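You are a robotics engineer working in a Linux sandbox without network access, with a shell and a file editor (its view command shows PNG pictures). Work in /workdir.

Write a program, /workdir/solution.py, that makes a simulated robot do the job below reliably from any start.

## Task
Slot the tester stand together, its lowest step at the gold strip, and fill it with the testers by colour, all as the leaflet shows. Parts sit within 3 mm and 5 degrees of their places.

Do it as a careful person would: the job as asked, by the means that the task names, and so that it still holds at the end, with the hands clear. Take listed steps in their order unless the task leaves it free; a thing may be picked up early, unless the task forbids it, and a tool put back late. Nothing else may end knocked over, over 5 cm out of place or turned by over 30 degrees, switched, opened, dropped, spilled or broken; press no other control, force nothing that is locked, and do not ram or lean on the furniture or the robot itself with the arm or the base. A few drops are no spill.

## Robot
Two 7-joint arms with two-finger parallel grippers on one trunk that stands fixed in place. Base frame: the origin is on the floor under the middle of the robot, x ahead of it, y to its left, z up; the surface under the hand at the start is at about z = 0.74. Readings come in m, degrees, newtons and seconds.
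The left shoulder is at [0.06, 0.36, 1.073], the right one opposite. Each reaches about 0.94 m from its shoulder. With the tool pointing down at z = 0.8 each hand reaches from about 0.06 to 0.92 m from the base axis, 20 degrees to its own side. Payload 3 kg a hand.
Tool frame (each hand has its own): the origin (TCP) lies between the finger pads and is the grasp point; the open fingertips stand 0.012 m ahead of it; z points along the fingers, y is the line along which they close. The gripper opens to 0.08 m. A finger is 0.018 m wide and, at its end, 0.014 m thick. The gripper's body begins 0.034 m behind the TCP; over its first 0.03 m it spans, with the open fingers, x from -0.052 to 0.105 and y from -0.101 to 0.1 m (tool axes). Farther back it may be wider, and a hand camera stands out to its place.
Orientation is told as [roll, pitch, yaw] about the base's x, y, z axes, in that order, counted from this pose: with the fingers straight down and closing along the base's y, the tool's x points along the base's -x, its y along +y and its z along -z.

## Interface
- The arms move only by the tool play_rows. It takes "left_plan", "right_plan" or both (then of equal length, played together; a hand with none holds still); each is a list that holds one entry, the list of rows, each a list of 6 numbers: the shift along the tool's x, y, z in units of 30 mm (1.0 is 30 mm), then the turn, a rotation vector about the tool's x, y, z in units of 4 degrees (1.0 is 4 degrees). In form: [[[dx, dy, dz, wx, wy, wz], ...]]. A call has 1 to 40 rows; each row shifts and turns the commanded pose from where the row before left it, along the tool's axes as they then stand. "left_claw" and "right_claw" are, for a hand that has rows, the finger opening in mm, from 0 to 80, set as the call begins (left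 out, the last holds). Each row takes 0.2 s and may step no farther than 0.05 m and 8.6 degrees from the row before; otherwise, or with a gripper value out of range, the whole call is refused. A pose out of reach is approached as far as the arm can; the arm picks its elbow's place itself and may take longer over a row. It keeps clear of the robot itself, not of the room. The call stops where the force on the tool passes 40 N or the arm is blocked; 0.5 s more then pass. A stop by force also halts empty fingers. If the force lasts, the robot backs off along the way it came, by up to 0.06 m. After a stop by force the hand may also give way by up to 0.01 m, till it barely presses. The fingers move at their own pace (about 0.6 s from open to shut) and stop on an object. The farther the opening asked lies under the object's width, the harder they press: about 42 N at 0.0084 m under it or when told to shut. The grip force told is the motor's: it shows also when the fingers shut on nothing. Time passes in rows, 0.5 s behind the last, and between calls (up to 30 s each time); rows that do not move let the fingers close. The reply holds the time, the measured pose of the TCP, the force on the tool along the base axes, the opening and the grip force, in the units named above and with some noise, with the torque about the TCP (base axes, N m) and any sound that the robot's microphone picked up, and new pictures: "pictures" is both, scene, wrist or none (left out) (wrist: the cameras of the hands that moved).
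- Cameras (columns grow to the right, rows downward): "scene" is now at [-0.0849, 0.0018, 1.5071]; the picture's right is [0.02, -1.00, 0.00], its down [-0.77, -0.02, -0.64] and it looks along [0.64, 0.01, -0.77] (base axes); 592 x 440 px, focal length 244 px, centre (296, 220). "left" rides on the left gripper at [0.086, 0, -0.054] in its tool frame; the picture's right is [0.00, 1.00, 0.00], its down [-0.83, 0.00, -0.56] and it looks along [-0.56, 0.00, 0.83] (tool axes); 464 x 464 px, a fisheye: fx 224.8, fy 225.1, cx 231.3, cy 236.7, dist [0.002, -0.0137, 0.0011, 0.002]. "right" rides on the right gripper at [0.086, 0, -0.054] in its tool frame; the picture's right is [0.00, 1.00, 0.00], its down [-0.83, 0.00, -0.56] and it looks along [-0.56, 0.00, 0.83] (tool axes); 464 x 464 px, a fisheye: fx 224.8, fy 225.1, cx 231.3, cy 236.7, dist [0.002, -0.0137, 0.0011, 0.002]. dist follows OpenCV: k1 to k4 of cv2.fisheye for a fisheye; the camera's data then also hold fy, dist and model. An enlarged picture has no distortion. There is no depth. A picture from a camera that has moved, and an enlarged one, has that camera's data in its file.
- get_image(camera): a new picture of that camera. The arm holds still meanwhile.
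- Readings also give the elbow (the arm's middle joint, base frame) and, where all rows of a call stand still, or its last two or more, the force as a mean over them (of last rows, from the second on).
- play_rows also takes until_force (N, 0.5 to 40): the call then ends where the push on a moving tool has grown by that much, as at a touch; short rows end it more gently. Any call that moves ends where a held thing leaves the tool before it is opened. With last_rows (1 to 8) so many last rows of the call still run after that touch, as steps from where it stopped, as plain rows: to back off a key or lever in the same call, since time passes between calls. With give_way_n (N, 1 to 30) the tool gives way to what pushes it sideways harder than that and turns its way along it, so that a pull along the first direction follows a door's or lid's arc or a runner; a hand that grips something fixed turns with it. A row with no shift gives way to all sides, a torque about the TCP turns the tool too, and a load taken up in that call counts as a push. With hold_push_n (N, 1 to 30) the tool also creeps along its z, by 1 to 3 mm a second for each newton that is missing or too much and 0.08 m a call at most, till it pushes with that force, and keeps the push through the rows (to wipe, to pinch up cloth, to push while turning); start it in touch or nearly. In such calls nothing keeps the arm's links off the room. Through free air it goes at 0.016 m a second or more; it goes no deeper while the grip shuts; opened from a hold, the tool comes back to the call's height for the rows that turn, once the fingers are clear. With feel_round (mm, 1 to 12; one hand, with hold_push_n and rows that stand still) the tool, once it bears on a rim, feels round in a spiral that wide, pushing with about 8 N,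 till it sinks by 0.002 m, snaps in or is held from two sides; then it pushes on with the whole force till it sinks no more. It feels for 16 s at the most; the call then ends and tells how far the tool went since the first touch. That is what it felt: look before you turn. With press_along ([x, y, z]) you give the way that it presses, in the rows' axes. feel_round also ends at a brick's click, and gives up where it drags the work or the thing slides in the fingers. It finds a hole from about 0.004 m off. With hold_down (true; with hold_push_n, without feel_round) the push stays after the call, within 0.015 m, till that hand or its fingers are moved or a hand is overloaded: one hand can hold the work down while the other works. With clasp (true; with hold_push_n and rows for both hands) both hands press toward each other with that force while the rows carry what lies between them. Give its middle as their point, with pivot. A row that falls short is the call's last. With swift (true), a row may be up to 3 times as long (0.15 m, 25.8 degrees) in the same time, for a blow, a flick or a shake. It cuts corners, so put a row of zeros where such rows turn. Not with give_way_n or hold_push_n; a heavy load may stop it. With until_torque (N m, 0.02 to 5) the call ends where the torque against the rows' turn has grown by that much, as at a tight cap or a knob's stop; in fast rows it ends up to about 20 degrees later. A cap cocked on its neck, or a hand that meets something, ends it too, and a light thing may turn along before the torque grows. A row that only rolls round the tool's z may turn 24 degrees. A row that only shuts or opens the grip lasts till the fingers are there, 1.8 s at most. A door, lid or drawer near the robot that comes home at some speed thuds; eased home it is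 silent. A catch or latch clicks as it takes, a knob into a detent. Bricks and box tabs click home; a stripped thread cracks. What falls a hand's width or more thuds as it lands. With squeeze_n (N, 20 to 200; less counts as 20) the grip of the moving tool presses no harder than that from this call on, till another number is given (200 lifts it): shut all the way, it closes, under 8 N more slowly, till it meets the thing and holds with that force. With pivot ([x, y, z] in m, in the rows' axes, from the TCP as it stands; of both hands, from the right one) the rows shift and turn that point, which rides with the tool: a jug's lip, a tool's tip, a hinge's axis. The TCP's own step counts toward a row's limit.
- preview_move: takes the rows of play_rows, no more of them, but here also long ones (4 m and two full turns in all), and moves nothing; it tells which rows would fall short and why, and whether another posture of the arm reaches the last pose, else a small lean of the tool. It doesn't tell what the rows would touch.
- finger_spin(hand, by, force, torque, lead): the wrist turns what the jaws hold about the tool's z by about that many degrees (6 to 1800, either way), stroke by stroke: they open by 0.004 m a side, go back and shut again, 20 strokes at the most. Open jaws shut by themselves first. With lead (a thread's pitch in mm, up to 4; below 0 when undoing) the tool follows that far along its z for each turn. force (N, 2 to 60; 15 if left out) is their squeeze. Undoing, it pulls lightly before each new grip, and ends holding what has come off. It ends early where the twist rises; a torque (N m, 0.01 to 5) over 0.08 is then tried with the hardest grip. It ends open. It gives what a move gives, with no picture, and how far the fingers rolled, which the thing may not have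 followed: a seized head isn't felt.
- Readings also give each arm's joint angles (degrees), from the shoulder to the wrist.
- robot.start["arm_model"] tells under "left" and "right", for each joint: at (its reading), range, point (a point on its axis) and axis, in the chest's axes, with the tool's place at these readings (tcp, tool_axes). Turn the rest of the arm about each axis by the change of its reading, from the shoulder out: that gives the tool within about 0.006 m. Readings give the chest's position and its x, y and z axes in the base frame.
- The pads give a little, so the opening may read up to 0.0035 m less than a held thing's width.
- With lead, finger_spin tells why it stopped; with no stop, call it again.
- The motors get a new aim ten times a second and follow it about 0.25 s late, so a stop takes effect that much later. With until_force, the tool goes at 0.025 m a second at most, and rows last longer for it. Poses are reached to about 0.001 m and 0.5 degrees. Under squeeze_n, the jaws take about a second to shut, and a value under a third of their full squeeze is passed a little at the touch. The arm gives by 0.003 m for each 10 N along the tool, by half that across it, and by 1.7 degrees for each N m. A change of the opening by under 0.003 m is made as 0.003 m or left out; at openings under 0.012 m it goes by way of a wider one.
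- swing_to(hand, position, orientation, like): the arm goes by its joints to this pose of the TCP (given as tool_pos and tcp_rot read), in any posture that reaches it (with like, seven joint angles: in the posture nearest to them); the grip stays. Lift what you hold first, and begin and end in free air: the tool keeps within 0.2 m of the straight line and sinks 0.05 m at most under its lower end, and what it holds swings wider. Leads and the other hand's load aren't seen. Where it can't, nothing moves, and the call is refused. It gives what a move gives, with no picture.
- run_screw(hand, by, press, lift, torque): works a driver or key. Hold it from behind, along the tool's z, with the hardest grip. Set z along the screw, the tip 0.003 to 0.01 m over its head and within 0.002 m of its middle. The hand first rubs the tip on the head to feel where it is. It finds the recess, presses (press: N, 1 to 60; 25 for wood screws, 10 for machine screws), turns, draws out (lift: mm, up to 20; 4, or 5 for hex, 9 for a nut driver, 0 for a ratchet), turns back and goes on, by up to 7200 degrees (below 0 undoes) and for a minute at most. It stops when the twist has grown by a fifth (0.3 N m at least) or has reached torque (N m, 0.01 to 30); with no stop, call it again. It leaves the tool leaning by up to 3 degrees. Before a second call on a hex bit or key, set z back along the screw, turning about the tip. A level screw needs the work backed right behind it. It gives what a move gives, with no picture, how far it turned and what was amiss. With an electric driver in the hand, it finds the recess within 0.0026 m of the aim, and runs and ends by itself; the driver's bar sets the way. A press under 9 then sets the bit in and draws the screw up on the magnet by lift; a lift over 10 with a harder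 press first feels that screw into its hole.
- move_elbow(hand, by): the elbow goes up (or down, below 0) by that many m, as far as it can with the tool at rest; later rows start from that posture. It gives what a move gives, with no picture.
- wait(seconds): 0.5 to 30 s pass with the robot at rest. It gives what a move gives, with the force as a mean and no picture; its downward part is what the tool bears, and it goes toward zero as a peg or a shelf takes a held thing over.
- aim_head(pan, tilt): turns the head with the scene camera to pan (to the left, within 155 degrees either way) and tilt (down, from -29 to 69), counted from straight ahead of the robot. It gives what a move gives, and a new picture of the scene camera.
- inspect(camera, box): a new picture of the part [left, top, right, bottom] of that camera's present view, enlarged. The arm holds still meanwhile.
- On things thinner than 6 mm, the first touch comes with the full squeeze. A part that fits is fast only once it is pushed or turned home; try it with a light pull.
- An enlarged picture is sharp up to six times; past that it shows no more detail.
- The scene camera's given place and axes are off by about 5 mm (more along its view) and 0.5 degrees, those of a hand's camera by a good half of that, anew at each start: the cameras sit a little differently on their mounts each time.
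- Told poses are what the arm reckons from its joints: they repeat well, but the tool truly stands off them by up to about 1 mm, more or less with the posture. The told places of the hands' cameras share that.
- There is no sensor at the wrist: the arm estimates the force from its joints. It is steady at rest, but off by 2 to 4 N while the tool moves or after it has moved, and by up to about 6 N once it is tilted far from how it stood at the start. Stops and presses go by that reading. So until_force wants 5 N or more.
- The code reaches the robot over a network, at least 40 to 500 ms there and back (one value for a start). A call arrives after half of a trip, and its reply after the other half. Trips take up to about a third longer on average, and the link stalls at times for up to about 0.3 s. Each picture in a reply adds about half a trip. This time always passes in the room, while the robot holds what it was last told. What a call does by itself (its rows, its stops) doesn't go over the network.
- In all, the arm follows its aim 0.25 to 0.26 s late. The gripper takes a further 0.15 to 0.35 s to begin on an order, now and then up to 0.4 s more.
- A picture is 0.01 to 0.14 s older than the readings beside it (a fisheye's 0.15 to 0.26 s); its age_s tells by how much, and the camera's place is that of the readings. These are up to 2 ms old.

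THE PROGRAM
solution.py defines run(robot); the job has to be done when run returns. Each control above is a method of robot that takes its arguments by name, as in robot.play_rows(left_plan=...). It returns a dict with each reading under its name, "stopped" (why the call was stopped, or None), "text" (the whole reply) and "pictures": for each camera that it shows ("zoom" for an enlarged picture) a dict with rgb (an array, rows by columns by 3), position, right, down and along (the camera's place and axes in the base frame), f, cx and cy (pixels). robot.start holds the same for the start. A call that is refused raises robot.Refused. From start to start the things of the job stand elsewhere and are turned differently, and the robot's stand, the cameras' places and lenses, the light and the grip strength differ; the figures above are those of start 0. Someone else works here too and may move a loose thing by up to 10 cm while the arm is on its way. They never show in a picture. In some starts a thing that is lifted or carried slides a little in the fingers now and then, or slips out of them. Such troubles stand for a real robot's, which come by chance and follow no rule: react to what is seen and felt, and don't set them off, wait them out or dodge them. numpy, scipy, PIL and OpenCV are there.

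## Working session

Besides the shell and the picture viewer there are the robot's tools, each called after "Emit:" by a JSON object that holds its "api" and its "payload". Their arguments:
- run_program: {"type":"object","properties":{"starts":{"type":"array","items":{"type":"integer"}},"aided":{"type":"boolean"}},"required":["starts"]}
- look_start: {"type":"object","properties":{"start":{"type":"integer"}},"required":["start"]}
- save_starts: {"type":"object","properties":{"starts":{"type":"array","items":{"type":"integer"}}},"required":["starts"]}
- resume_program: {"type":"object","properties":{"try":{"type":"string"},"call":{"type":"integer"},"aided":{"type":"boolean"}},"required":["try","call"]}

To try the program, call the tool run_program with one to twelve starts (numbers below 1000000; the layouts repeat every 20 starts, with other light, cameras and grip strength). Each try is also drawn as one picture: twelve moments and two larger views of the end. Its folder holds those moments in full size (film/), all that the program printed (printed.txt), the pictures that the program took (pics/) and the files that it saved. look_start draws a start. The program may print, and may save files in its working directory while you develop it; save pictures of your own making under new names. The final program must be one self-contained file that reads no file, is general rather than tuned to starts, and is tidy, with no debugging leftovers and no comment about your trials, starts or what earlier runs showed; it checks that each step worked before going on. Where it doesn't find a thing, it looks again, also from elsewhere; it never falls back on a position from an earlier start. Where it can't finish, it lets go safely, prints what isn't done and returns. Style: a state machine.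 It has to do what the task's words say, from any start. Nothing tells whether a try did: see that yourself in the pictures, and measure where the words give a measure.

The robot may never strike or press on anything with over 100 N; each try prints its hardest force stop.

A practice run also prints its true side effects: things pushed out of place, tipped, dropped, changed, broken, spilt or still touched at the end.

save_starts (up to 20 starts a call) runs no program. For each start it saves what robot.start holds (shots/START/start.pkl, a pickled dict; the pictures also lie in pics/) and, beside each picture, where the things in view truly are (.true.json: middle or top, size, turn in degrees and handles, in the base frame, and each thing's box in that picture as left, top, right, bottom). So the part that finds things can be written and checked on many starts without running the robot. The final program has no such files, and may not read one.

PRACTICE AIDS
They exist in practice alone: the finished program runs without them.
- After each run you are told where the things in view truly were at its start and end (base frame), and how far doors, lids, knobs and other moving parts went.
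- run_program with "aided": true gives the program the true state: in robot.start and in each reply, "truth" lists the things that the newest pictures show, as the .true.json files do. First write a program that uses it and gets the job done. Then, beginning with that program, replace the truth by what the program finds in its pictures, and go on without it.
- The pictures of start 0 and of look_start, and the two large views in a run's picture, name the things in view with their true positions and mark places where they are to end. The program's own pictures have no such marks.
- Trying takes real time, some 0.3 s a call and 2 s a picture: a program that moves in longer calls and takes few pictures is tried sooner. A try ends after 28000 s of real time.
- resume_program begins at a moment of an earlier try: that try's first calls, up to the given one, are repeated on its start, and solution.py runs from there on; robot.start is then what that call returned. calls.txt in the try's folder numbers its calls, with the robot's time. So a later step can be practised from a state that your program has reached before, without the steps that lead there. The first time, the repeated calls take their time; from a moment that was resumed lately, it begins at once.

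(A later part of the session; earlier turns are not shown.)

```bash
cd /workdir; cat src/50_world.py
```

```text
# ---------------------------------------------------------------------------------------------------
# The things of the job, and where they are
# ---------------------------------------------------------------------------------------------------

# The leaflet's steps from the top one down, each from left to right as seen from the gold strip.
LEAFLET_ROWS = (
    ("spray", SPRAY, BOTTLE_POCKETS, ("pink", "purple", "teal", "black")),
    ("dropper", DROPPER, BOTTLE_POCKETS, ("brown", "red", "orange", "blue")),
    ("pot", POT, POT_POCKETS, ("white", "yellow", "green")),
)
TESTER_MATERIALS = {"black": "black sign", "brown": "brown walnut"}
POCKET_FLOOR = 4
SEATED_WITHIN = 5.5  # the most that any point of a seated thing may seem to stand too high
UPRIGHT_WITHIN = 7   # and the most that it may seem to lean
MOST_FAILURES = 12   # for one thing


@dataclass
class Grip:
    tool: np.ndarray  # the tool's pose in the thing's frame
    width: float      # the gap between the fingers when they hold it
    opening: float    # the gap while they go round it
    cost: float = 0.0
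    lying: bool = False  # whether it is for a thing on its side

    @property
    def release(self):
        return self.width + (6 if self.lying else 8)

    def squared(self, local):
        """A thing's pose in the fingers, set midway between the pads and square to them."""
        return nudge(change_of(local @ self.tool) * (1, 0, 1, 0, 1, 0)) @ inverse(self.tool)


@dataclass(eq=False)
class Thing:
    name: str
    shape: Shape
    looks: Looks = None
    grips: list = ()
    turns: tuple = (0,)       # turns about its upright axis that leave it the same
    seat: np.ndarray = None   # its place on the plinth
    depth: float = 0.0        # how far it slides down into that place
    bite: float = 0.0         # the last stretch of that, over which it can no longer catch
    supports: tuple = ()      # the things that take it there
    entry: tuple = ()         # poses, counted from the seat, by which it goes in
    parent: object = None     # the plinth, the rack or the arm that bears it; None on the table
    local: np.ndarray = None  # its pose on the parent; None while it is not found
    fallen: Looks = None      # how a tester shows on its side
    grip: Grip = None         # how the fingers hold it
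    grasped: np.ndarray = None  # its pose in the fingers when they shut, or after it last slid in them
    lost_at: np.ndarray = None  # its last pose before it went missing
    failures: int = 0         # steps with it that went wrong
    bad_plans: tuple = ()     # the plans of those steps
    catches: int = 0          # times that it caught on its way in

    @property
    def pose(self):
        return self.local if self.parent is None else self.parent.pose @ self.local

    @property
    def is_round(self):
        return isinstance(self.shape, Turned)

    @property
    def is_lying(self):
        """Whether it is on its side; a cheek that leans on something has to be taken in the same way."""
        return tilt_of(self.pose) > (10 if self.shape is CHEEK else 45)

    @property
    def upright_grips(self):
        return [grip for grip in self.grips if not grip.lying]

    def picks(self, grip):
        """The tool's poses for a grip, one for each of the thing's turns."""
        return [self.pose @ turn(z=yaw) @ grip.tool for yaw in self.turns]

    def set(self, pose, parent=None):
        self.parent, self.local = parent, pose if parent is None else inverse(parent.pose) @ pose

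    def hold(self, arm, grip, pose):
        self.parent, self.grip = arm, grip
        self.local = self.grasped = grip.squared(inverse(arm.pose) @ pose)

    def forget(self):
        self.lost_at = self.pose
        self.parent = self.local = None

    def height_over(self, pose, goal):
        """How far the thing at pose stands over the goal, at its worst point."""
        points = np.zeros((1, 3)) if self.is_round else self.shape.skin
        return float((apply(pose, points) - apply(goal, points))[:, 2].max())

    def is_seated_at(self, pose):
        """Whether a thing that was put in its seat stands right at the measured pose."""
        return self.height_over(pose, self.pose) < SEATED_WITHIN and tilt_of(pose) < UPRIGHT_WITHIN


def corner_first(along, height, tilt):
    """A cheek tipped over the front corner of its tenon."""
    return shift(along - 80, 0, height - 14) @ turn(y=-tilt) @ shift(80, 0, 14)


def cheek_grips():
    """By its faces from above; on its side, aslant by the edges of its post."""
    grips = [Grip(tool_pose((along, 0, height), yaw, lean), 9, 26, cost) for along, height, yaw, lean, cost in (
        (31, 64, 0, 20, 0), (24, 70, 0, 11, 0.5), (24, 76, 0, 20, 1.2), (24, 76, 0, 30, 1.4), (24, 76, 180, -24, 1.6))]
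    for height, side, way, lean in product((107, 126), (1, -1), (1, -1), (25, 45)):
        tool = shift(87, 0, height) @ turn(x=-side * 90) @ tool_pose((0, 0, 11.6), way * side * 90, way * lean)
        grips.append(Grip(tool, 30, 44, lean / 200, lying=True))
    return grips


def brace_grips():
    """By its faces from above; on its side, by its edges."""
    grips = [Grip(tool_pose((-50, 0, 30), 0, lean), 6, 24, abs(lean) / 50) for lean in (0, 12, -10)]
    by_edges = [shift(-70, side * 10.2, 20) @ turn(x=-side * 90) @ DOWN for side in (1, -1)]
    return grips + [Grip(tool, 40, 54, lying=True) for tool in by_edges]


def make_parts(plinth):
    """The stand's parts, in the order in which they go on."""
    # The corner dips into the slot and slides up to its end; then the rest of the tenon is sure to fit.
    entry = (corner_first(4, 20, 4), corner_first(4, 8, 4), corner_first(-1.2, 8, 4), corner_first(-1.2, 7, 0))
    cheeks = tuple(Thing(f"{side} cheek", CHEEK, grips=cheek_grips(), seat=shift(x, 5) @ turn(z=90),
                         depth=14, bite=10, supports=(plinth,), entry=entry)
                   for side, x in (("left", -CHEEK_X), ("right", CHEEK_X)))
    brace = Thing("cross brace", BRACE, grips=brace_grips(), turns=(0, 180), seat=shift(0, 10, 12),
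                  depth=40, bite=16, supports=cheeks)
    sign = Thing("header sign", SIGN, grips=[Grip(tool_pose((-55, 0, 89), 0, 20), 6, 24)], turns=(0, 180),
                 seat=shift(0, 92, 99), depth=36, bite=10, supports=cheeks)
    shelves = []
    for name, (middle, height) in zip(("pot shelf", "middle shelf", "top shelf"), STEPS):
        shape, webs = (POT_SHELF, (-32, 32)) if name == "pot shelf" else (BOTTLE_SHELF, (0, -50, 50))
        grips = [Grip(tool_pose((x, 0, 17.2), 90), 26.5, 35, abs(x) / 100) for x in webs]
        shelves.append(Thing(name, shape, shelf_looks(shape), grips, turns=(0, 180), seat=shift(0, middle + 5, height),
                             depth=12, bite=8, supports=cheeks))
    return [*cheeks, brace, *shelves, sign]


def tester_grips(shape):
    """By the cap from above; on its side, aslant by the cap, or straight down by its body, foot or cap."""
    (height, width), slants = ((31, 39.5), (36, 48)) if shape is POT else ((71, 18.5), (45, 55))
    grips = [Grip(tool_pose((x, 0, height), 0, lean), width, width + 13, cost)
             for x, lean, cost in ((0, 20, 0), (0, 28, 0.2), (0, 10, 0.25), (0, 0, 0.5), (-5, 45, 1.6), (0, -35, 1.6))]
    cap, body = (-3, 0, height + 3 * (shape is POT)), 2 * shape.radius - 0.5
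    grips += [Grip(tool_pose(cap, 0, lean), width, width + 13, lying=True) for lean in slants]
    places = [(19, body, 0)] if shape is POT else [(36, body, 0), (11, body, 0.6), (66, width, 0.6)]
    grips += [Grip(turn(z=roll) @ tool_pose((-5, 0, place), 0, 90) @ turn(z=way), size, size + 11, cost, lying=True)
              for (place, size, cost), way, roll in product(places, (0, 180), (0, 7.5))]
    if shape is POT:
        grips += [Grip(tool_pose((0, 0, 20.5), 0, 90) @ turn(z=roll), 40.5, 54, 0.3, lying=True) for roll in (90, -90)]
    return grips


def make_testers(shelves):
    """The testers, in the order in which they go in."""
    testers = []
    for (kind, shape, pockets, colours), shelf in zip(LEAFLET_ROWS, shelves[::-1]):
        for x, colour in zip(pockets, colours):
            materials = TESTER_MATERIALS.get(colour, colour)
            testers.append(Thing(f"{colour} {kind}", shape, tester_looks(shape, materials), tester_grips(shape),
                                 turns=tuple(range(0, 360, 15)), seat=shelf.seat @ shift(x, 0, POCKET_FLOOR),
                                 depth=12 - POCKET_FLOOR, supports=(shelf,), fallen=lying_looks(shape, materials)))
    return testers


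class World:
    """What is known of the table, kept up to date from the pictures."""

    def __init__(self):
        self.plinth = Thing("plinth", PLINTH, PLINTH_LOOKS)
        self.rack = Thing("rack", RACK, RACK_LOOKS)
        self.leaflet = Thing("leaflet", LEAFLET, LEAFLET_LOOKS)
        self.parts = make_parts(self.plinth)
        self.cheeks, self.brace, self.shelves, self.sign = self.parts[:2], self.parts[2], self.parts[3:6], self.parts[6]
        self.racked = [*self.cheeks, self.brace, self.sign]
        self.testers = make_testers(self.shelves)
        self.things = [self.plinth, self.rack, self.leaflet] + self.parts + self.testers
        self.table = None  # the outline of the table's top

    def children(self, parent):
        return [thing for thing in self.things if thing.parent is parent and thing.local is not None]

    def missing(self):
        return [thing for thing in self.things if thing.local is None]

    def unseated(self):
        return [thing for thing in self.parts + self.testers if thing.parent is not self.plinth]

    def waiting(self):
        """What is still to be seated, in order; a tester that was given up doesn't hold up the others."""
        return [thing for thing in self.unseated() if not (thing.is_round and thing.failures >= MOST_FAILURES)]

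    def sought(self):
        """The thing that has to be found before the work goes on, or None: the next one, or one that was dropped."""
        waiting = self.waiting()
        return next((thing for thing in waiting if thing.local is None and (thing is waiting[0] or thing.grip)), None)

    def held(self):
        return [thing for thing in self.things if isinstance(thing.parent, Arm)]

    def note_losses(self):
        for thing in self.held():
            if thing.parent.is_empty:
                thing.forget()

    def frame_of(self, root):
        """The root with the flat parts that it bears."""
        return [root] + [child for child in self.children(root) if not child.is_round]

    def loose_testers(self):
        return [thing for thing in self.children(None) if thing.is_round]

    def solids(self, without=()):
        return [solid for thing in self.things if thing.local is not None and thing not in without
                for solid in moved(thing.shape.solids, thing.pose)]

    def on_table(self, points, margin):
        return all(cv2.pointPolygonTest(self.table, (float(x), float(y)), True) > margin for x, y, *_ in points)

    def area_round(self, pose, reach):
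        return overlap(self.table, rectangle(-reach, reach, -reach, reach) + pose[:2, 3])

    def fit_group(self, members, root, views, prior, jumps=2):
        """Measure the pose of root by the edges of members, which are root itself or things that it bears."""
        shape = Shape()
        for member in members:
            shape.add(member.shape, inverse(root.pose) @ member.pose)
        level = inverse(root.pose) @ shift(*root.pose[:3, 3]) @ turn(z=yaw_of(root.pose))
        return fit_pose(shape, views, root.pose, prior, self.solids(members), level, jumps)

    def measure(self, thing, views, within=5.0):
        """Measure a thing that stands on the table, with all that it bears."""
        if thing.is_round:
            return fit_pose(thing.shape, views, thing.pose, (within, within, 0, 0, 0, 0), self.solids([thing]))
        prior = (within, within, 0, 0, 0, 1 + within / 5)
        return self.fit_group(self.frame_of(thing), thing, views, prior, jumps=2 + (within > 10))

    def align(self, view):
        """Set a far camera right against the stand, for one picture."""
        fit = self.fit_group(self.frame_of(self.plinth), self.plinth, [view], (3, 3, 3, 0.1, 0.1, 0.2))
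        if fit.quality > 0.5:
            view.pose = self.plinth.pose @ inverse(fit.pose) @ view.pose
        return view

    def measure_seat(self, thing, seat, view):
        """Where a thing's seat is, judged by the parts that take it."""
        members = thing.supports if thing.is_round else self.frame_of(self.plinth)
        fit = self.fit_group(members, self.plinth, [view], (1.2, 1.2, 1.2, 0, 0, 0.3), jumps=1)
        return (fit.pose if fit.quality > 0.4 else self.plinth.pose) @ seat

    def measure_hold(self, thing, views):
        """Measure how a thing sits in the fingers; tells whether the pictures show it there."""
        arm, blockers, best = thing.parent, self.solids([thing]), None
        if arm.is_empty:
            return False
        start, pivot = arm.pose @ thing.grasped, inverse(thing.grasped)
        for drop, slide, twist in ((0, 1.2, 0.5), (6, 5, 2), (18, 5, 2), (6, 10, 14)):
            prior = (slide, 1, slide, 0.5, twist, 0.5)
            fit = fit_pose(thing.shape, views, raised(start, -drop), prior, blockers, pivot)
            if best is None or fit.beats(best):
                best = fit
            if best.quality > 0.85:
                break
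        thing.set(best.pose, arm)
        square = thing.grip.squared(thing.local)
        if best.quality > 0.5 and (distance(best.pose, start) > 3 or angle_between(best.pose, start) > 1.5):
            thing.grasped = square
        if len(views) > 1:  # how it lies across the fingers is for the hand's own camera to tell
            across = (0, 0.8, 0, 0.2, 0, 0.2)
            fit = fit_pose(thing.shape, views[:1], arm.pose @ square, across, blockers, inverse(square), jumps=1)
            thing.set(fit.pose, arm)
        return best.quality > 0.3

    def measure_seated(self, thing, views, seat):
        """Measure a thing that should be in its seat, but may be perched on it or lean out of it."""
        blockers, half = self.solids([thing]), thing.depth / 2
        fit = fit_pose(thing.shape, views, seat, (1.5, 1.5, 3, 1, 1, 1), blockers)
        others = []
        if fit.quality < 0.85:
            others += [fit_pose(thing.shape, views, raised(seat, half), (3, 3, half, 2, 3, 1), blockers, jumps=3)]
        if fit.quality < 0.6 and thing.is_round:
            leaning = [raised(seat, half) @ turn(*lean) for lean in circle(20, 8)]
            others += [fit_pose(thing.shape, views, start, (2, 2, 2, 5, 5, 0), blockers, jumps=3) for start in leaning]
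        other = max(others, key=lambda other: other.quality, default=fit)
        return other if other.beats(fit) else fit

    def note_perched(self, things, view):
        """Count seated things as loose again where they show lifted out of their seats; tells whether any does."""
        for thing in things:
            fit = self.measure_seated(thing, [view], thing.pose)
            if fit.quality > 0.55 and not thing.is_seated_at(fit.pose):
                thing.set(fit.pose)
        return any(thing.parent is not self.plinth for thing in things)

    def find(self, thing, views, near=None, upright=False):
        """Look for a thing on the table, or on its part near a pose; tells whether it was found."""
        if thing in self.racked:
            return thing.local is not None
        area = self.table if near is None else self.area_round(near, 150)
        blockers = self.solids([thing] + self.children(thing))
        found = thing.looks.find(views, blockers, area)
        if thing.fallen and not upright and (not found or found[0][0] < 0.6):
            found += [(0.85 * merit, pose) for merit, pose in thing.fallen.find(views, blockers, area)]
        if thing in self.shelves:
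            found = [(merit, pose) for merit, pose in found if shelf_kind(views, pose) is thing.shape]
        merit, pose = max(found, key=lambda item: item[0], default=(0, None))
        if merit < 0.3:
            return False
        thing.set(pose)
        if thing is self.rack:
            for part, (_, slot) in zip(self.racked, RACK_SLOTS):
                if part.local is None:
                    part.parent, part.local = thing, slot
        return True

    def landings(self, thing):
        """Where to look for a thing that left the fingers, before the whole table is searched."""
        if thing.grip is None:
            return []
        return [thing.lost_at] + [self.rack.pose, self.plinth.pose] * (thing in self.racked)

    def find_dropped(self, thing, views, near):
        """Look for a thing near a pose, and at its seat; tells whether it was found."""
        blockers, area, seat = self.solids([thing]), self.area_round(near, 250), self.plinth.pose @ thing.seat
        if thing.is_round and (self.find(thing, views, near) or distance(near, seat) > 150):
            return thing.local is not None
        fits, strays = [self.measure_seated(thing, views, seat)], []
        if thing in self.racked:  # back in its slot, toppled beside it, or standing or lying flat elsewhere
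            slot = self.rack.pose @ RACK_SLOTS[self.racked.index(thing)][1]
            starts = [slot @ shift(along, 0, abs(along) / 2) @ turn(y=-along / 4) for along in (0, -15, 15)]
            fits += [fit_pose(thing.shape, views, start, (8, 2, 4, 3, 3, 1), blockers, jumps=3) for start in starts]
            starts = [pose for looks in board_looks(thing.shape, "sign black" if thing is self.sign else "wood")
                      for _, pose in looks.find(views, blockers, area)[:1]]
            strays = [fit_pose(thing.shape, views, start, (8, 2, 4, 3, 3, 1), blockers, jumps=3) for start in starts]
            strays += fit_toppled(thing.shape, views, slot, blockers)
        if thing in self.shelves:  # on the table, or askew on another shelf or on the stand
            starts = [pose for level in (0, 10, 25, 45, 70, 95, 115)
                      for _, pose in shelf_looks(thing.shape, level).find(views, blockers, area)[:2]]
            askew = [fit_pose(thing.shape, views, start, (8, 8, 6, 10, 4, 3), blockers, jumps=3) for start in starts]
            strays = [fit for fit in askew if fit.quality > 0.55]
        fits += [fit for fit in strays if not thing.shape.overlaps(fit.pose, blockers)]
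        fit = max(fits, key=lambda fit: fit.quality * min(fit.count, 300))
        if fit.quality > 0.45:
            on_rack = clearance(apply(fit.pose, thing.shape.skin), moved(RACK.solids, self.rack.pose)) < 3
            thing.set(fit.pose, self.rack if on_rack else None)
        return fit.quality > 0.45

    def track(self, thing, view, least_shown=0.0):
        """Follow a thing that stands on the table in a new picture; tells whether the picture shows it."""
        fit = self.measure(thing, [view])
        if fit.count < 25 or fit.shown < least_shown:
            return False
        standing_tester = thing.is_round and thing.pose[2, 3] < TABLE_Z + 10
        may_lie = standing_tester and thing.lost_at is not None and fit.quality < 0.8  # end-on, a pot seems to stand
        if may_lie or thing.is_round and thing.is_lying:
            return self.find(thing, [view], near=thing.pose)
        if distance(fit.pose, thing.pose) > 3 and not thing.is_round:  # one edge may have been taken for another
            unmoved = self.measure(thing, [view], within=1)
            fit = fit if fit.beats(unmoved) else unmoved
        if fit.quality < 0.6 and not thing.is_round:
            wide = self.measure(thing, [view], within=16)
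            fit = wide if wide.beats(fit) else fit
        mistaken = standing_tester and thing.looks.score([view], fit.pose, self.solids([thing])) <= 0.3  # by its colour
        if fit.quality > 0.5 and not mistaken:
            thing.set(fit.pose)
            return True
        if thing in (self.plinth, self.rack):
            return self.find_loaded(thing, [view], fit)
        if thing in self.racked:
            return fit.quality > 0.4
        return self.find(thing, [view], near=thing.pose, upright=fit.quality > 0.5)

    def find_loaded(self, thing, views, here):
        """Look for the plinth or the rack, with what it bears, all round its last place; here is its fit there."""
        former, fits = thing.pose, []
        by_colour = thing.looks.find(views, self.solids([thing] + self.children(thing)), self.table)
        around = [shift(*offset) @ former for offset in np.r_[circle(40, 6), circle(80, 12)]]
        for start in around + [pose for _, pose in by_colour]:
            thing.set(start)
            fits.append(self.measure(thing, views, within=20))
        fit = max(fits, key=lambda fit: fit.quality ** 3 * fit.count)
        fit = fit if fit.quality > 0.55 and fit.beats(here) else here
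        thing.set(fit.pose if fit.quality > 0.4 else former)
        return fit.quality > 0.4

    def track_around(self, point, view, target):
        """Follow the target and what stands near the point; tells whether the picture shows the target."""
        shown = self.track(target, view)
        for thing in self.children(None):
            if thing not in (target, self.leaflet) and np.linalg.norm(thing.pose[:2, 3] - point[:2]) < 200:
                self.track(thing, view, least_shown=0.7 if thing.is_round else 0.3)
        return shown
```

```bash
cd /workdir; cat src/70_job.py
```

```text
# ---------------------------------------------------------------------------------------------------
# The job
# ---------------------------------------------------------------------------------------------------

MOST_STEPS = 120    # for the whole job
DRAG_PUSH = 16      # N on the plinth while it is drawn over the table
SEARCH_SPOTS = ((400, -480), (400, 480), (640, -520), (640, 520), (400, -170), (400, 170), (720, -170), (720, 170))
SEARCH_HEIGHT = 270
HOME_WITHIN = 4.0   # how far over its seat a thing may be let go
# For a thing that has caught: its shift in each next try, along it and across it.
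RETRY_SHIFTS = ((0, 0), (0, 0), (0, 1), (0, -1), (1.2, 0), (-1.2, 0), (0, 2), (0, -2), (2.2, 0), (-2.2, 0))


class Job:
    """A state machine: each state is a method that returns the next one."""

    def __init__(self, robot):
        self.link = Link(robot)
        self.left, self.right = self.arms = [Arm(self.link, side) for side in ("left", "right")]
        self.world = World()
        self.planner = Planner(self.world, self.arms)
        self.head_eye = View(robot.start["pictures"]["scene"]).eye
        self.scene_correction = np.eye(4)
        self.plan = None
        self.workplace = None  # where the plinth is to be drawn
        self.surveyed = False
        self.doubted = []      # the testers that were looked at again after the stand was filled
        self.steps = 0

    def run(self):
        state = self.survey
        while state:
            try:
                state = state()
            except (Stopped, self.link.robot.Refused):
                state = self.recover

    # -- States -------------------------------------------------------------------------------------

    def survey(self):
        """Find the things from the head, and set all three cameras right against the plinth."""
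        world = self.world
        whole, *scene = self.scene_views()
        world.table = table_outline(whole)
        for thing in (world.plinth, world.rack, world.leaflet):
            world.find(thing, scene)
        if world.plinth.local is None and not self.look_for([world.plinth]):
            return self.finish
        for arm in self.arms:
            self.calibrate(arm)
        self.scene_correction, _ = fit_camera([scene], world.plinth.pose, (5, 5, 7, 0.5, 0.5, 0.5), 0.3,
                                              world.solids([world.plinth]))
        for thing in world.things[1:]:
            world.find(thing, scene, upright=True)
        self.look_for(world.missing(), from_head=False)
        self.workplace = self.planner.workplace()
        self.surveyed = True
        return self.choose

    def choose(self):
        """Plan the next step."""
        world, planner = self.world, self.planner
        world.note_losses()
        self.plan, waiting = None, world.waiting()
        self.steps += 1
        if self.steps > MOST_STEPS or any(thing.failures >= MOST_FAILURES for thing in waiting):
            return self.finish
        if not waiting:
            return self.review
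        thing, sign, free = waiting[0], world.sign, self.free_arms()
        for held in world.held():
            if held is thing or held is not sign:
                return self.choose_for_held(held, held is thing and self.workplace is None)
        if world.sought():
            return self.search
        if self.workplace is not None:
            way = planner.plinth_way(self.workplace, planner.plan_drag(self.workplace, free)[1])
            return self.take if self.clear(way, 12, world.loose_testers(), free) else self.draw_plinth
        if thing in (world.brace, sign) and sign.parent not in self.arms:  # in the rack, it bars the way to the brace
            self.plan = planner.plan(sign, free, [])
            return self.take if self.plan else self.failed(thing)
        self.plan = planner.plan_seating(thing, free)
        return self.take if self.plan else self.choose_for_barred(thing, free)

    def choose_for_barred(self, thing, free):
        """Plan what has to happen first, where none of the free arms can bring a thing to its seat."""
        world, planner = self.world, self.planner
        others = [tester for tester in world.loose_testers() if tester is not thing]
        self.plan = planner.plan_seating(thing, self.arms, others)
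        if self.plan and self.plan.arm not in free:
            return self.hand_over
        if self.plan:
            return self.take if self.clear(planner.hand_space(self.plan), 30, others, free) else self.failed(thing)
        thing.failures += 1
        room = max(planner.seating_room(thing, arm, [world.plinth.pose])[0] for arm in free)
        if not thing.is_round or room < LEAST_ROOM:
            self.workplace = planner.workplace()
            return self.choose
        if self.set_aside(thing, free):
            return self.take
        reach = planner.plan(thing, free, [], ignoring=others)
        return self.take if reach and self.clear(planner.hand_space(reach), 30, others, free) else self.choose

    def choose_for_held(self, thing, seating):
        """Plan where a thing that is in the fingers goes."""
        planner = self.planner
        fit_to_seat = seating and (thing.is_round or not thing.grip.lying)
        self.plan = planner.plan_held(thing, planner.seat_goals(thing), True) if fit_to_seat else None
        if self.plan:
            return self.put
        thing.failures += seating
        if thing is self.world.sign or thing is self.world.brace and thing.grip.lying:
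            in_other_hand = self.world.children(self.other(thing.parent))
            if not in_other_hand:
                return self.hand_over
            thing = in_other_hand[0]
        self.plan = planner.plan_held(thing, planner.spare_goals(thing), False)
        return self.lay_down if self.plan else self.finish

    def clear(self, space, gap, testers, arms):
        """Plan to set aside the nearest of the testers within gap of the points in space; tells whether one can be."""
        gaps = {tester: clearance(space, moved(tester.shape.solids, tester.pose)) for tester in testers}
        return any(gaps[tester] < gap and self.set_aside(tester, arms, space) for tester in sorted(gaps, key=gaps.get))

    def set_aside(self, thing, arms, keep_clear=()):
        """Plan to put a tester out of the way, or where an arm can take it; tells whether it can be done."""
        self.plan = self.planner.plan(thing, arms, self.planner.spare_goals(thing, keep_clear))
        return self.plan is not None

    def failed(self, thing):
        thing.failures += 1
        if self.plan and self.plan.thing is thing:
            thing.bad_plans += (self.plan,)
        return self.choose

    def search(self):
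        """Look for a thing that is not where it was."""
        thing = self.world.sought()
        for arm in self.arms:
            arm.glide(raised(arm.aim, max(0, TABLE_Z + SEARCH_HEIGHT - arm.aim[2, 3])))
        if not (self.look_for_dropped(thing) or self.look_for([thing])):
            thing.failures += MOST_FAILURES // 3
        return self.choose

    def relocate(self):
        """The plinth or the rack doesn't show where it was: look for both from the head."""
        world, views = self.world, self.scene_views()[1:]
        for base in (world.plinth, world.rack):
            world.find_loaded(base, views, world.measure(base, views))
        return self.failed(self.plan.thing)

    def draw_plinth(self):
        """Draw the plinth over the table by one of its slots, to where all its seats are in reach."""
        world, plinth = self.world, self.world.plinth
        arm, hook = self.planner.plan_drag(self.workplace, self.free_arms())
        plinth.failures += 1
        if not arm or plinth.failures > MOST_FAILURES:
            self.workplace = None
            return self.choose
        hover = raised(plinth.pose @ hook, 110)
        self.park(self.other(arm))
        self.travel(arm, hover)
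        view = arm.look(hover, opening=80)
        shown = world.track_around(self.workplace[:3, 3], view, plinth)
        if shown and distance(raised(plinth.pose @ hook, 110), hover) < 10:
            arm.glide(raised(plinth.pose @ hook, 12), step=25, rest=1)
            arm.glide(raised(plinth.pose @ hook, -3), until_force=8)
            arm.drag((self.workplace - plinth.pose)[:2, 3], DRAG_PUSH)
            plinth.set(shift(*(arm.pose - plinth.pose @ hook)[:2, 3]) @ plinth.pose)
            world.track(plinth, arm.look(raised(arm.aim, 100)))
        self.workplace = self.planner.workplace()
        return self.choose

    def take(self):
        """Look at the thing from close above, grip it and lift it."""
        world, plan = self.world, self.plan
        arm, thing = plan.arm, plan.thing
        self.park(self.other(arm))
        hover = self.hover_over(plan)
        self.travel(arm, hover)
        view = arm.look(hover, opening=plan.grip.opening)
        if not world.track_around(hover[:3, 3], view, thing.parent or thing):
            if thing.parent is world.rack:
                return self.relocate
            thing.forget()
            return self.failed(thing)
        stand = thing.pose
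        if distance(self.hover_over(plan), hover) > 15 or not self.planner.is_clear(plan) or not self.grasp(plan):
            return self.failed(thing)
        arm.glide(raised(arm.aim, 25), step=10)
        if arm.gap < plan.grip.width - 4:  # it has slid down, and hangs by its tip
            self.let_go(plan, stand)
            return self.failed(thing)
        return self.choose if plan.goal is None else self.put if plan.seating else self.lay_down

    def hand_over(self):
        """Pass the held board to the other hand."""
        board = self.world.held()[0]
        giver, taker, opening = board.parent, self.other(board.parent), board.grip.opening + 10
        yaw = 30 if board.grip.lying else 90
        meeting = shift(470, 0, 960) @ turn(z=yaw if giver is self.right else -yaw) @ inverse(board.local)
        self.park(taker)
        self.travel(giver, meeting)
        if not self.world.measure_hold(board, self.with_side_view(giver.look(meeting), giver, board)):
            return self.failed(board)
        plan = Plan(board, taker, board.grips[0], 180)
        hover = self.hover_over(plan)
        self.travel(taker, hover @ shift(z=-60))
        view = taker.look(hover, opening=plan.grip.opening)
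        hand = moved(fingers(giver.gap) + PALM, giver.pose)
        board.set(fit_pose(board.shape, [view], board.pose, (2, 2, 1.5, 0.3, 0.5, 0.5), hand).pose, giver)
        leaver = taker
        if self.grasp(plan):
            giver.set_fingers(opening)
            leaver = giver
        leaver.glide(leaver.aim @ shift(z=-100))
        self.park(leaver)
        return self.choose if leaver is giver else self.failed(board)

    def put(self):
        """Carry the thing over its seat, line it up by the camera, slide it down and let go."""
        world, plan = self.world, self.plan
        arm, thing = plan.arm, plan.thing
        self.park(self.other(arm))
        goal = expected = world.plinth.pose @ plan.goal
        self.travel(arm, raised(goal, thing.depth + 40) @ inverse(thing.local))
        for stage in range(2):
            low = raised(goal, thing.depth + 14) @ inverse(thing.local)
            if stage:
                arm.glide(raised(low, arm.aim[2, 3] - low[2, 3]), raised(low, 20), step=30)
                arm.glide(low, until_force=9)
            view = arm.look()
            if not world.track(world.plinth, view):
                return self.relocate
            if thing is world.brace and world.note_perched(world.cheeks, view):
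                return self.failed(thing)
            if not world.measure_hold(thing, self.with_side_view(view, arm, thing)):
                return self.failed(thing)
            goal = world.measure_seat(thing, plan.goal, view)
            if distance(goal, expected) > 12:
                return self.failed(thing)
        height = self.slide_in(plan, goal)
        if height > HOME_WITHIN:
            thing.catches += 1
            if height < thing.depth:  # set straight again, it comes out without lifting what it is caught in
                arm.glide(raised(goal, height) @ inverse(thing.local), until_force=9)
            arm.glide(raised(arm.aim, thing.depth + 20), step=10)
            return self.failed(thing)
        arm.set_fingers(plan.grip.release)
        thing.parent, thing.local = world.plinth, plan.goal
        return self.check

    def check(self):
        """Back away and see whether the thing stands in its seat."""
        world, plan = self.world, self.plan
        arm, thing = plan.arm, plan.thing
        for _ in range(2):
            view = arm.look(raised(arm.aim, 55), step=20)
            world.track(world.plinth, view)
            fit = world.measure_seated(thing, self.with_side_view(view, arm, thing), thing.pose)
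            if fit.quality > 0.45 and thing.is_seated_at(fit.pose):
                return self.choose
        if fit.quality > 0.45:
            thing.set(fit.pose)
        else:
            thing.forget()
        return self.failed(thing)

    def review(self):
        """Look the filled stand over with all cameras, and go closer to a tester that doesn't show in its seat."""
        world = self.world
        seated = [thing for thing in world.testers if thing.parent is world.plinth]
        for arm in self.arms:
            self.park(arm)
        views = [self.stand_view(arm, seated) for arm in (None, *self.arms)]
        for thing in seated:
            fit = world.measure_seated(thing, views, thing.pose)
            if thing not in self.doubted and not (fit.quality > 0.5 and thing.is_seated_at(fit.pose)):
                self.doubted.append(thing)
                self.plan = plan = self.planner.plan_seating(thing, self.arms, seated)
                if plan:
                    self.travel(plan.arm, raised(world.plinth.pose @ plan.goal @ plan.grip.tool, 45))
                    return self.check
        return self.finish

    def lay_down(self):
        """Set the held thing down on the table."""
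        plan = self.plan
        arm, thing = plan.arm, plan.thing
        self.park(self.other(arm))
        self.travel(arm, raised(plan.goal, thing.depth + 40) @ inverse(thing.local))
        self.world.measure_hold(thing, [arm.look()])
        if arm.is_empty:
            return self.failed(thing)
        arm.glide(*[raised(plan.goal, thing.depth + height) @ inverse(thing.local) for height in (40, 6)], step=30)
        self.let_go(plan, plan.goal)
        return self.choose

    def recover(self):
        """After a stop or a refusal: see what the hands still hold, and start the step anew."""
        self.steps += 5
        self.link.call("wait", seconds=1)  # till the fingers have come to rest
        for arm in self.arms:
            arm.aim = arm.pose
        if self.steps > MOST_STEPS + 20:
            return self.report
        if not self.surveyed:
            return self.survey if self.steps < MOST_STEPS else self.finish
        return self.failed(self.plan.thing) if self.plan else self.choose

    def finish(self):
        """Set down what the hands still hold, and take them away."""
        self.world.note_losses()
        for thing in self.world.held():
            self.plan = self.planner.plan_held(thing, self.planner.spare_goals(thing), False)
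            if self.plan:
                return self.lay_down
        for arm in self.arms:
            self.park(arm)
        return self.report

    def report(self):
        undone = [thing.name for thing in self.world.unseated()]
        print("Not done: " + ", ".join(undone) if undone else "The stand is built and filled.")

    # -- Moves --------------------------------------------------------------------------------------

    def other(self, arm):
        return self.right if arm is self.left else self.left

    def free_arms(self):
        return [arm for arm in self.arms if not self.world.children(arm)]

    def arm_near(self, spot):
        return min(self.free_arms(), key=lambda arm: np.linalg.norm(arm.chain.shoulder[:2] - spot))

    def travel(self, arm, goal):
        """Rise, and swing over to a pose at or above the goal."""
        if distance(arm.aim, goal) > 3 or angle_between(arm.aim, goal) > 2:
            for _ in range(3):  # the arm picks its own posture as it rises, and the swings depend on that
                start, swings = self.planner.route(arm, goal)
                if distance(start, arm.aim) < 2:
                    break
                arm.glide(start)
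            for poses, joints in swings:
                arm.swing(poses, joints)

    def park(self, arm):
        """Take a hand to its own side, from where its camera overlooks the table."""
        side = 1 if arm is self.left else -1
        yaw = 42 if self.world.children(arm) else 72  # a held board hides what lies straight ahead
        pose = tool_pose((360, side * 600, 1130), -side * yaw, 28)
        if distance(arm.aim, pose) > 10:
            self.travel(arm, pose)

    def hover_over(self, plan):
        """The pose over the grip at which the fingertips are well above the thing and any tester."""
        thing = plan.thing
        post = 40 * (thing.shape is CHEEK and not thing.is_lying)  # the fingers go down beside it
        top = max(apply(thing.pose, thing.shape.skin)[:, 2].max() - post, TABLE_Z + 90)
        return raised(plan.pick, top + 30 - plan.pick[2, 3])

    def grasp(self, plan):
        """Go down from the hover and shut the fingers; tells whether they hold the thing."""
        arm, grip, hover = plan.arm, plan.grip, self.hover_over(plan)
        up = np.array([0, 0, 1]) if plan.thing.is_lying else plan.thing.pose[:3, 2]
        arm.glide(hover, shift(*up * min(36, distance(hover, plan.pick))) @ plan.pick, step=25)
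        arm.glide(plan.pick, until_force=10)
        if distance(arm.pose, plan.pick) < 4:
            if arm.set_fingers(0) and abs(arm.gap + 0.8 - grip.width) < 2.5:
                plan.thing.hold(arm, grip, plan.thing.pose @ turn(z=plan.turn))
                return True
            arm.set_fingers(grip.opening)
        arm.glide(hover)
        return False

    def let_go(self, plan, goal):
        """Lower the held thing till it stands on the table, open the fingers and back away."""
        arm, thing = plan.arm, plan.thing
        arm.glide(raised(goal, -4) @ inverse(thing.local), until_force=9)
        # The sign tips over if it has room to lean.
        arm.set_fingers(plan.grip.width + 3 if thing is self.world.sign else plan.grip.release)
        thing.set(goal)
        arm.glide(raised(arm.aim, 55), step=20)

    def slide_in(self, plan, goal):
        """Lower the held thing to its goal; tells how far short of that it stays."""
        arm, thing = plan.arm, plan.thing
        aside = shift(*RETRY_SHIFTS[thing.catches % len(RETRY_SHIFTS)])
        way = [*(thing.entry or [shift(z=thing.depth + 6)]), shift(z=-2.5)]
        way = [goal @ aside @ pose @ inverse(thing.local) for pose in way]
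        arm.glide(way[0], rest=1)
        arm.glide(*way[1:], until_force=14 if thing in self.world.shelves else 9)
        height = self.height_left(arm, thing, goal)
        if HOME_WITHIN < height < thing.depth + 3 and thing.is_round:
            arm.feel_for_pocket()
        elif HOME_WITHIN < height < thing.bite:
            arm.glide(raised(goal, -4) @ inverse(thing.local), until_force=22)
        else:
            return height
        return self.height_left(arm, thing, goal)

    def height_left(self, arm, thing, goal):
        """How far a held thing stands over its goal; a flat part is measured anew, since it may turn in the fingers."""
        if arm.is_empty:
            return np.inf
        if not thing.is_round and not self.world.measure_hold(thing, self.with_side_view(arm.look(), arm, thing)):
            return np.inf
        return thing.height_over(thing.pose, goal)

    # -- Looks --------------------------------------------------------------------------------------

    def head_view(self):
        return View(self.link.call("aim_head", pan=0, tilt=50)["pictures"]["scene"], self.scene_correction)

    def scene_views(self):
        """The head's whole view, and the table's left and right half enlarged, with the arms out of the way."""
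        for arm in self.arms:
            self.park(arm)
        whole = self.head_view()
        halves = [np.array([(200, y, TABLE_Z) for y in ys] + [(950, y, 900) for y in ys])
                  for ys in ((-20, 580), (-580, 20))]
        return [whole] + [self.link.close_up("scene", whole, half) for half in halves]

    def stand_view(self, arm, things, hand=()):
        """The stand and the things, enlarged from afar by an arm's camera or (None) by the head's."""
        whole = arm.look() if arm else self.head_view()
        points = np.concatenate([apply(thing.pose, 1.1 * thing.shape.skin) for thing in (*things, self.world.plinth)])
        return self.world.align(self.link.close_up(arm.side if arm else "scene", whole, points, [*hand, *whole.hand]))

    def with_side_view(self, view, arm, thing):
        """An upright board is edge-on to the hand that works it: add a view from the head or the other hand."""
        if thing not in self.world.racked:
            return [view]
        other, pose = self.other(arm), thing.pose
        eyes = {None: self.head_eye, other: other.pose[:3, 3]}
        looker = max(eyes, key=lambda looker: abs(unit(eyes[looker] - pose[:3, 3]) @ pose[:3, 1]))
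        return [view, self.stand_view(looker, [thing], arm.solids)]

    def look_at(self, arm, point, yaw, height):
        self.park(self.other(arm))
        self.travel(arm, self.planner.viewpoint(arm, point, yaw, height))
        return arm.look()

    def look_for(self, things, from_head=True):
        """Look from the head and then from place after place, till the things are found; tells whether they are."""
        for spot in [None] * from_head + list(SEARCH_SPOTS):
            if all(thing.local is not None for thing in things):
                break
            views = [self.look_at(self.arm_near(spot), spot, 0, SEARCH_HEIGHT)] if spot else self.scene_views()[1:]
            for thing in self.world.missing():
                self.world.find(thing, views, upright=thing.lost_at is None and not thing.failures)
        return all(thing.local is not None for thing in things)

    def look_for_dropped(self, thing):
        """Look from two sides and from the head at where a thing may have landed; tells whether it is found."""
        for pose in self.world.landings(thing):
            arm = self.arm_near(pose[:2, 3])
            views = [self.look_at(arm, pose[:2, 3] + (0, side * 110), -side * 60, SEARCH_HEIGHT) for side in (1, -1)]
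            self.park(arm)
            if self.world.find_dropped(thing, [*views, self.stand_view(None, [self.world.rack])], pose):
                return True
        return False

    def calibrate(self, arm):
        """Set a hand's camera right by looking at the plinth from three sides."""
        plinth = self.world.plinth
        for height in (200, 230, 180):
            shots = [[self.look_at(arm, plinth.pose[:3, 3], yaw, height)] for yaw in (-40, 40, 120)]
            correction, fit = fit_camera(shots, plinth.pose, (4, 4, 4, 0.4, 0.4, 0.4), 8, self.world.solids([plinth]))
            if fit.quality > 0.85:
                arm.camera_correction = correction
                plinth.set(fit.pose)
                return
            self.world.find(plinth, shots[-1])


def run(robot):
    Job(robot).run()
```

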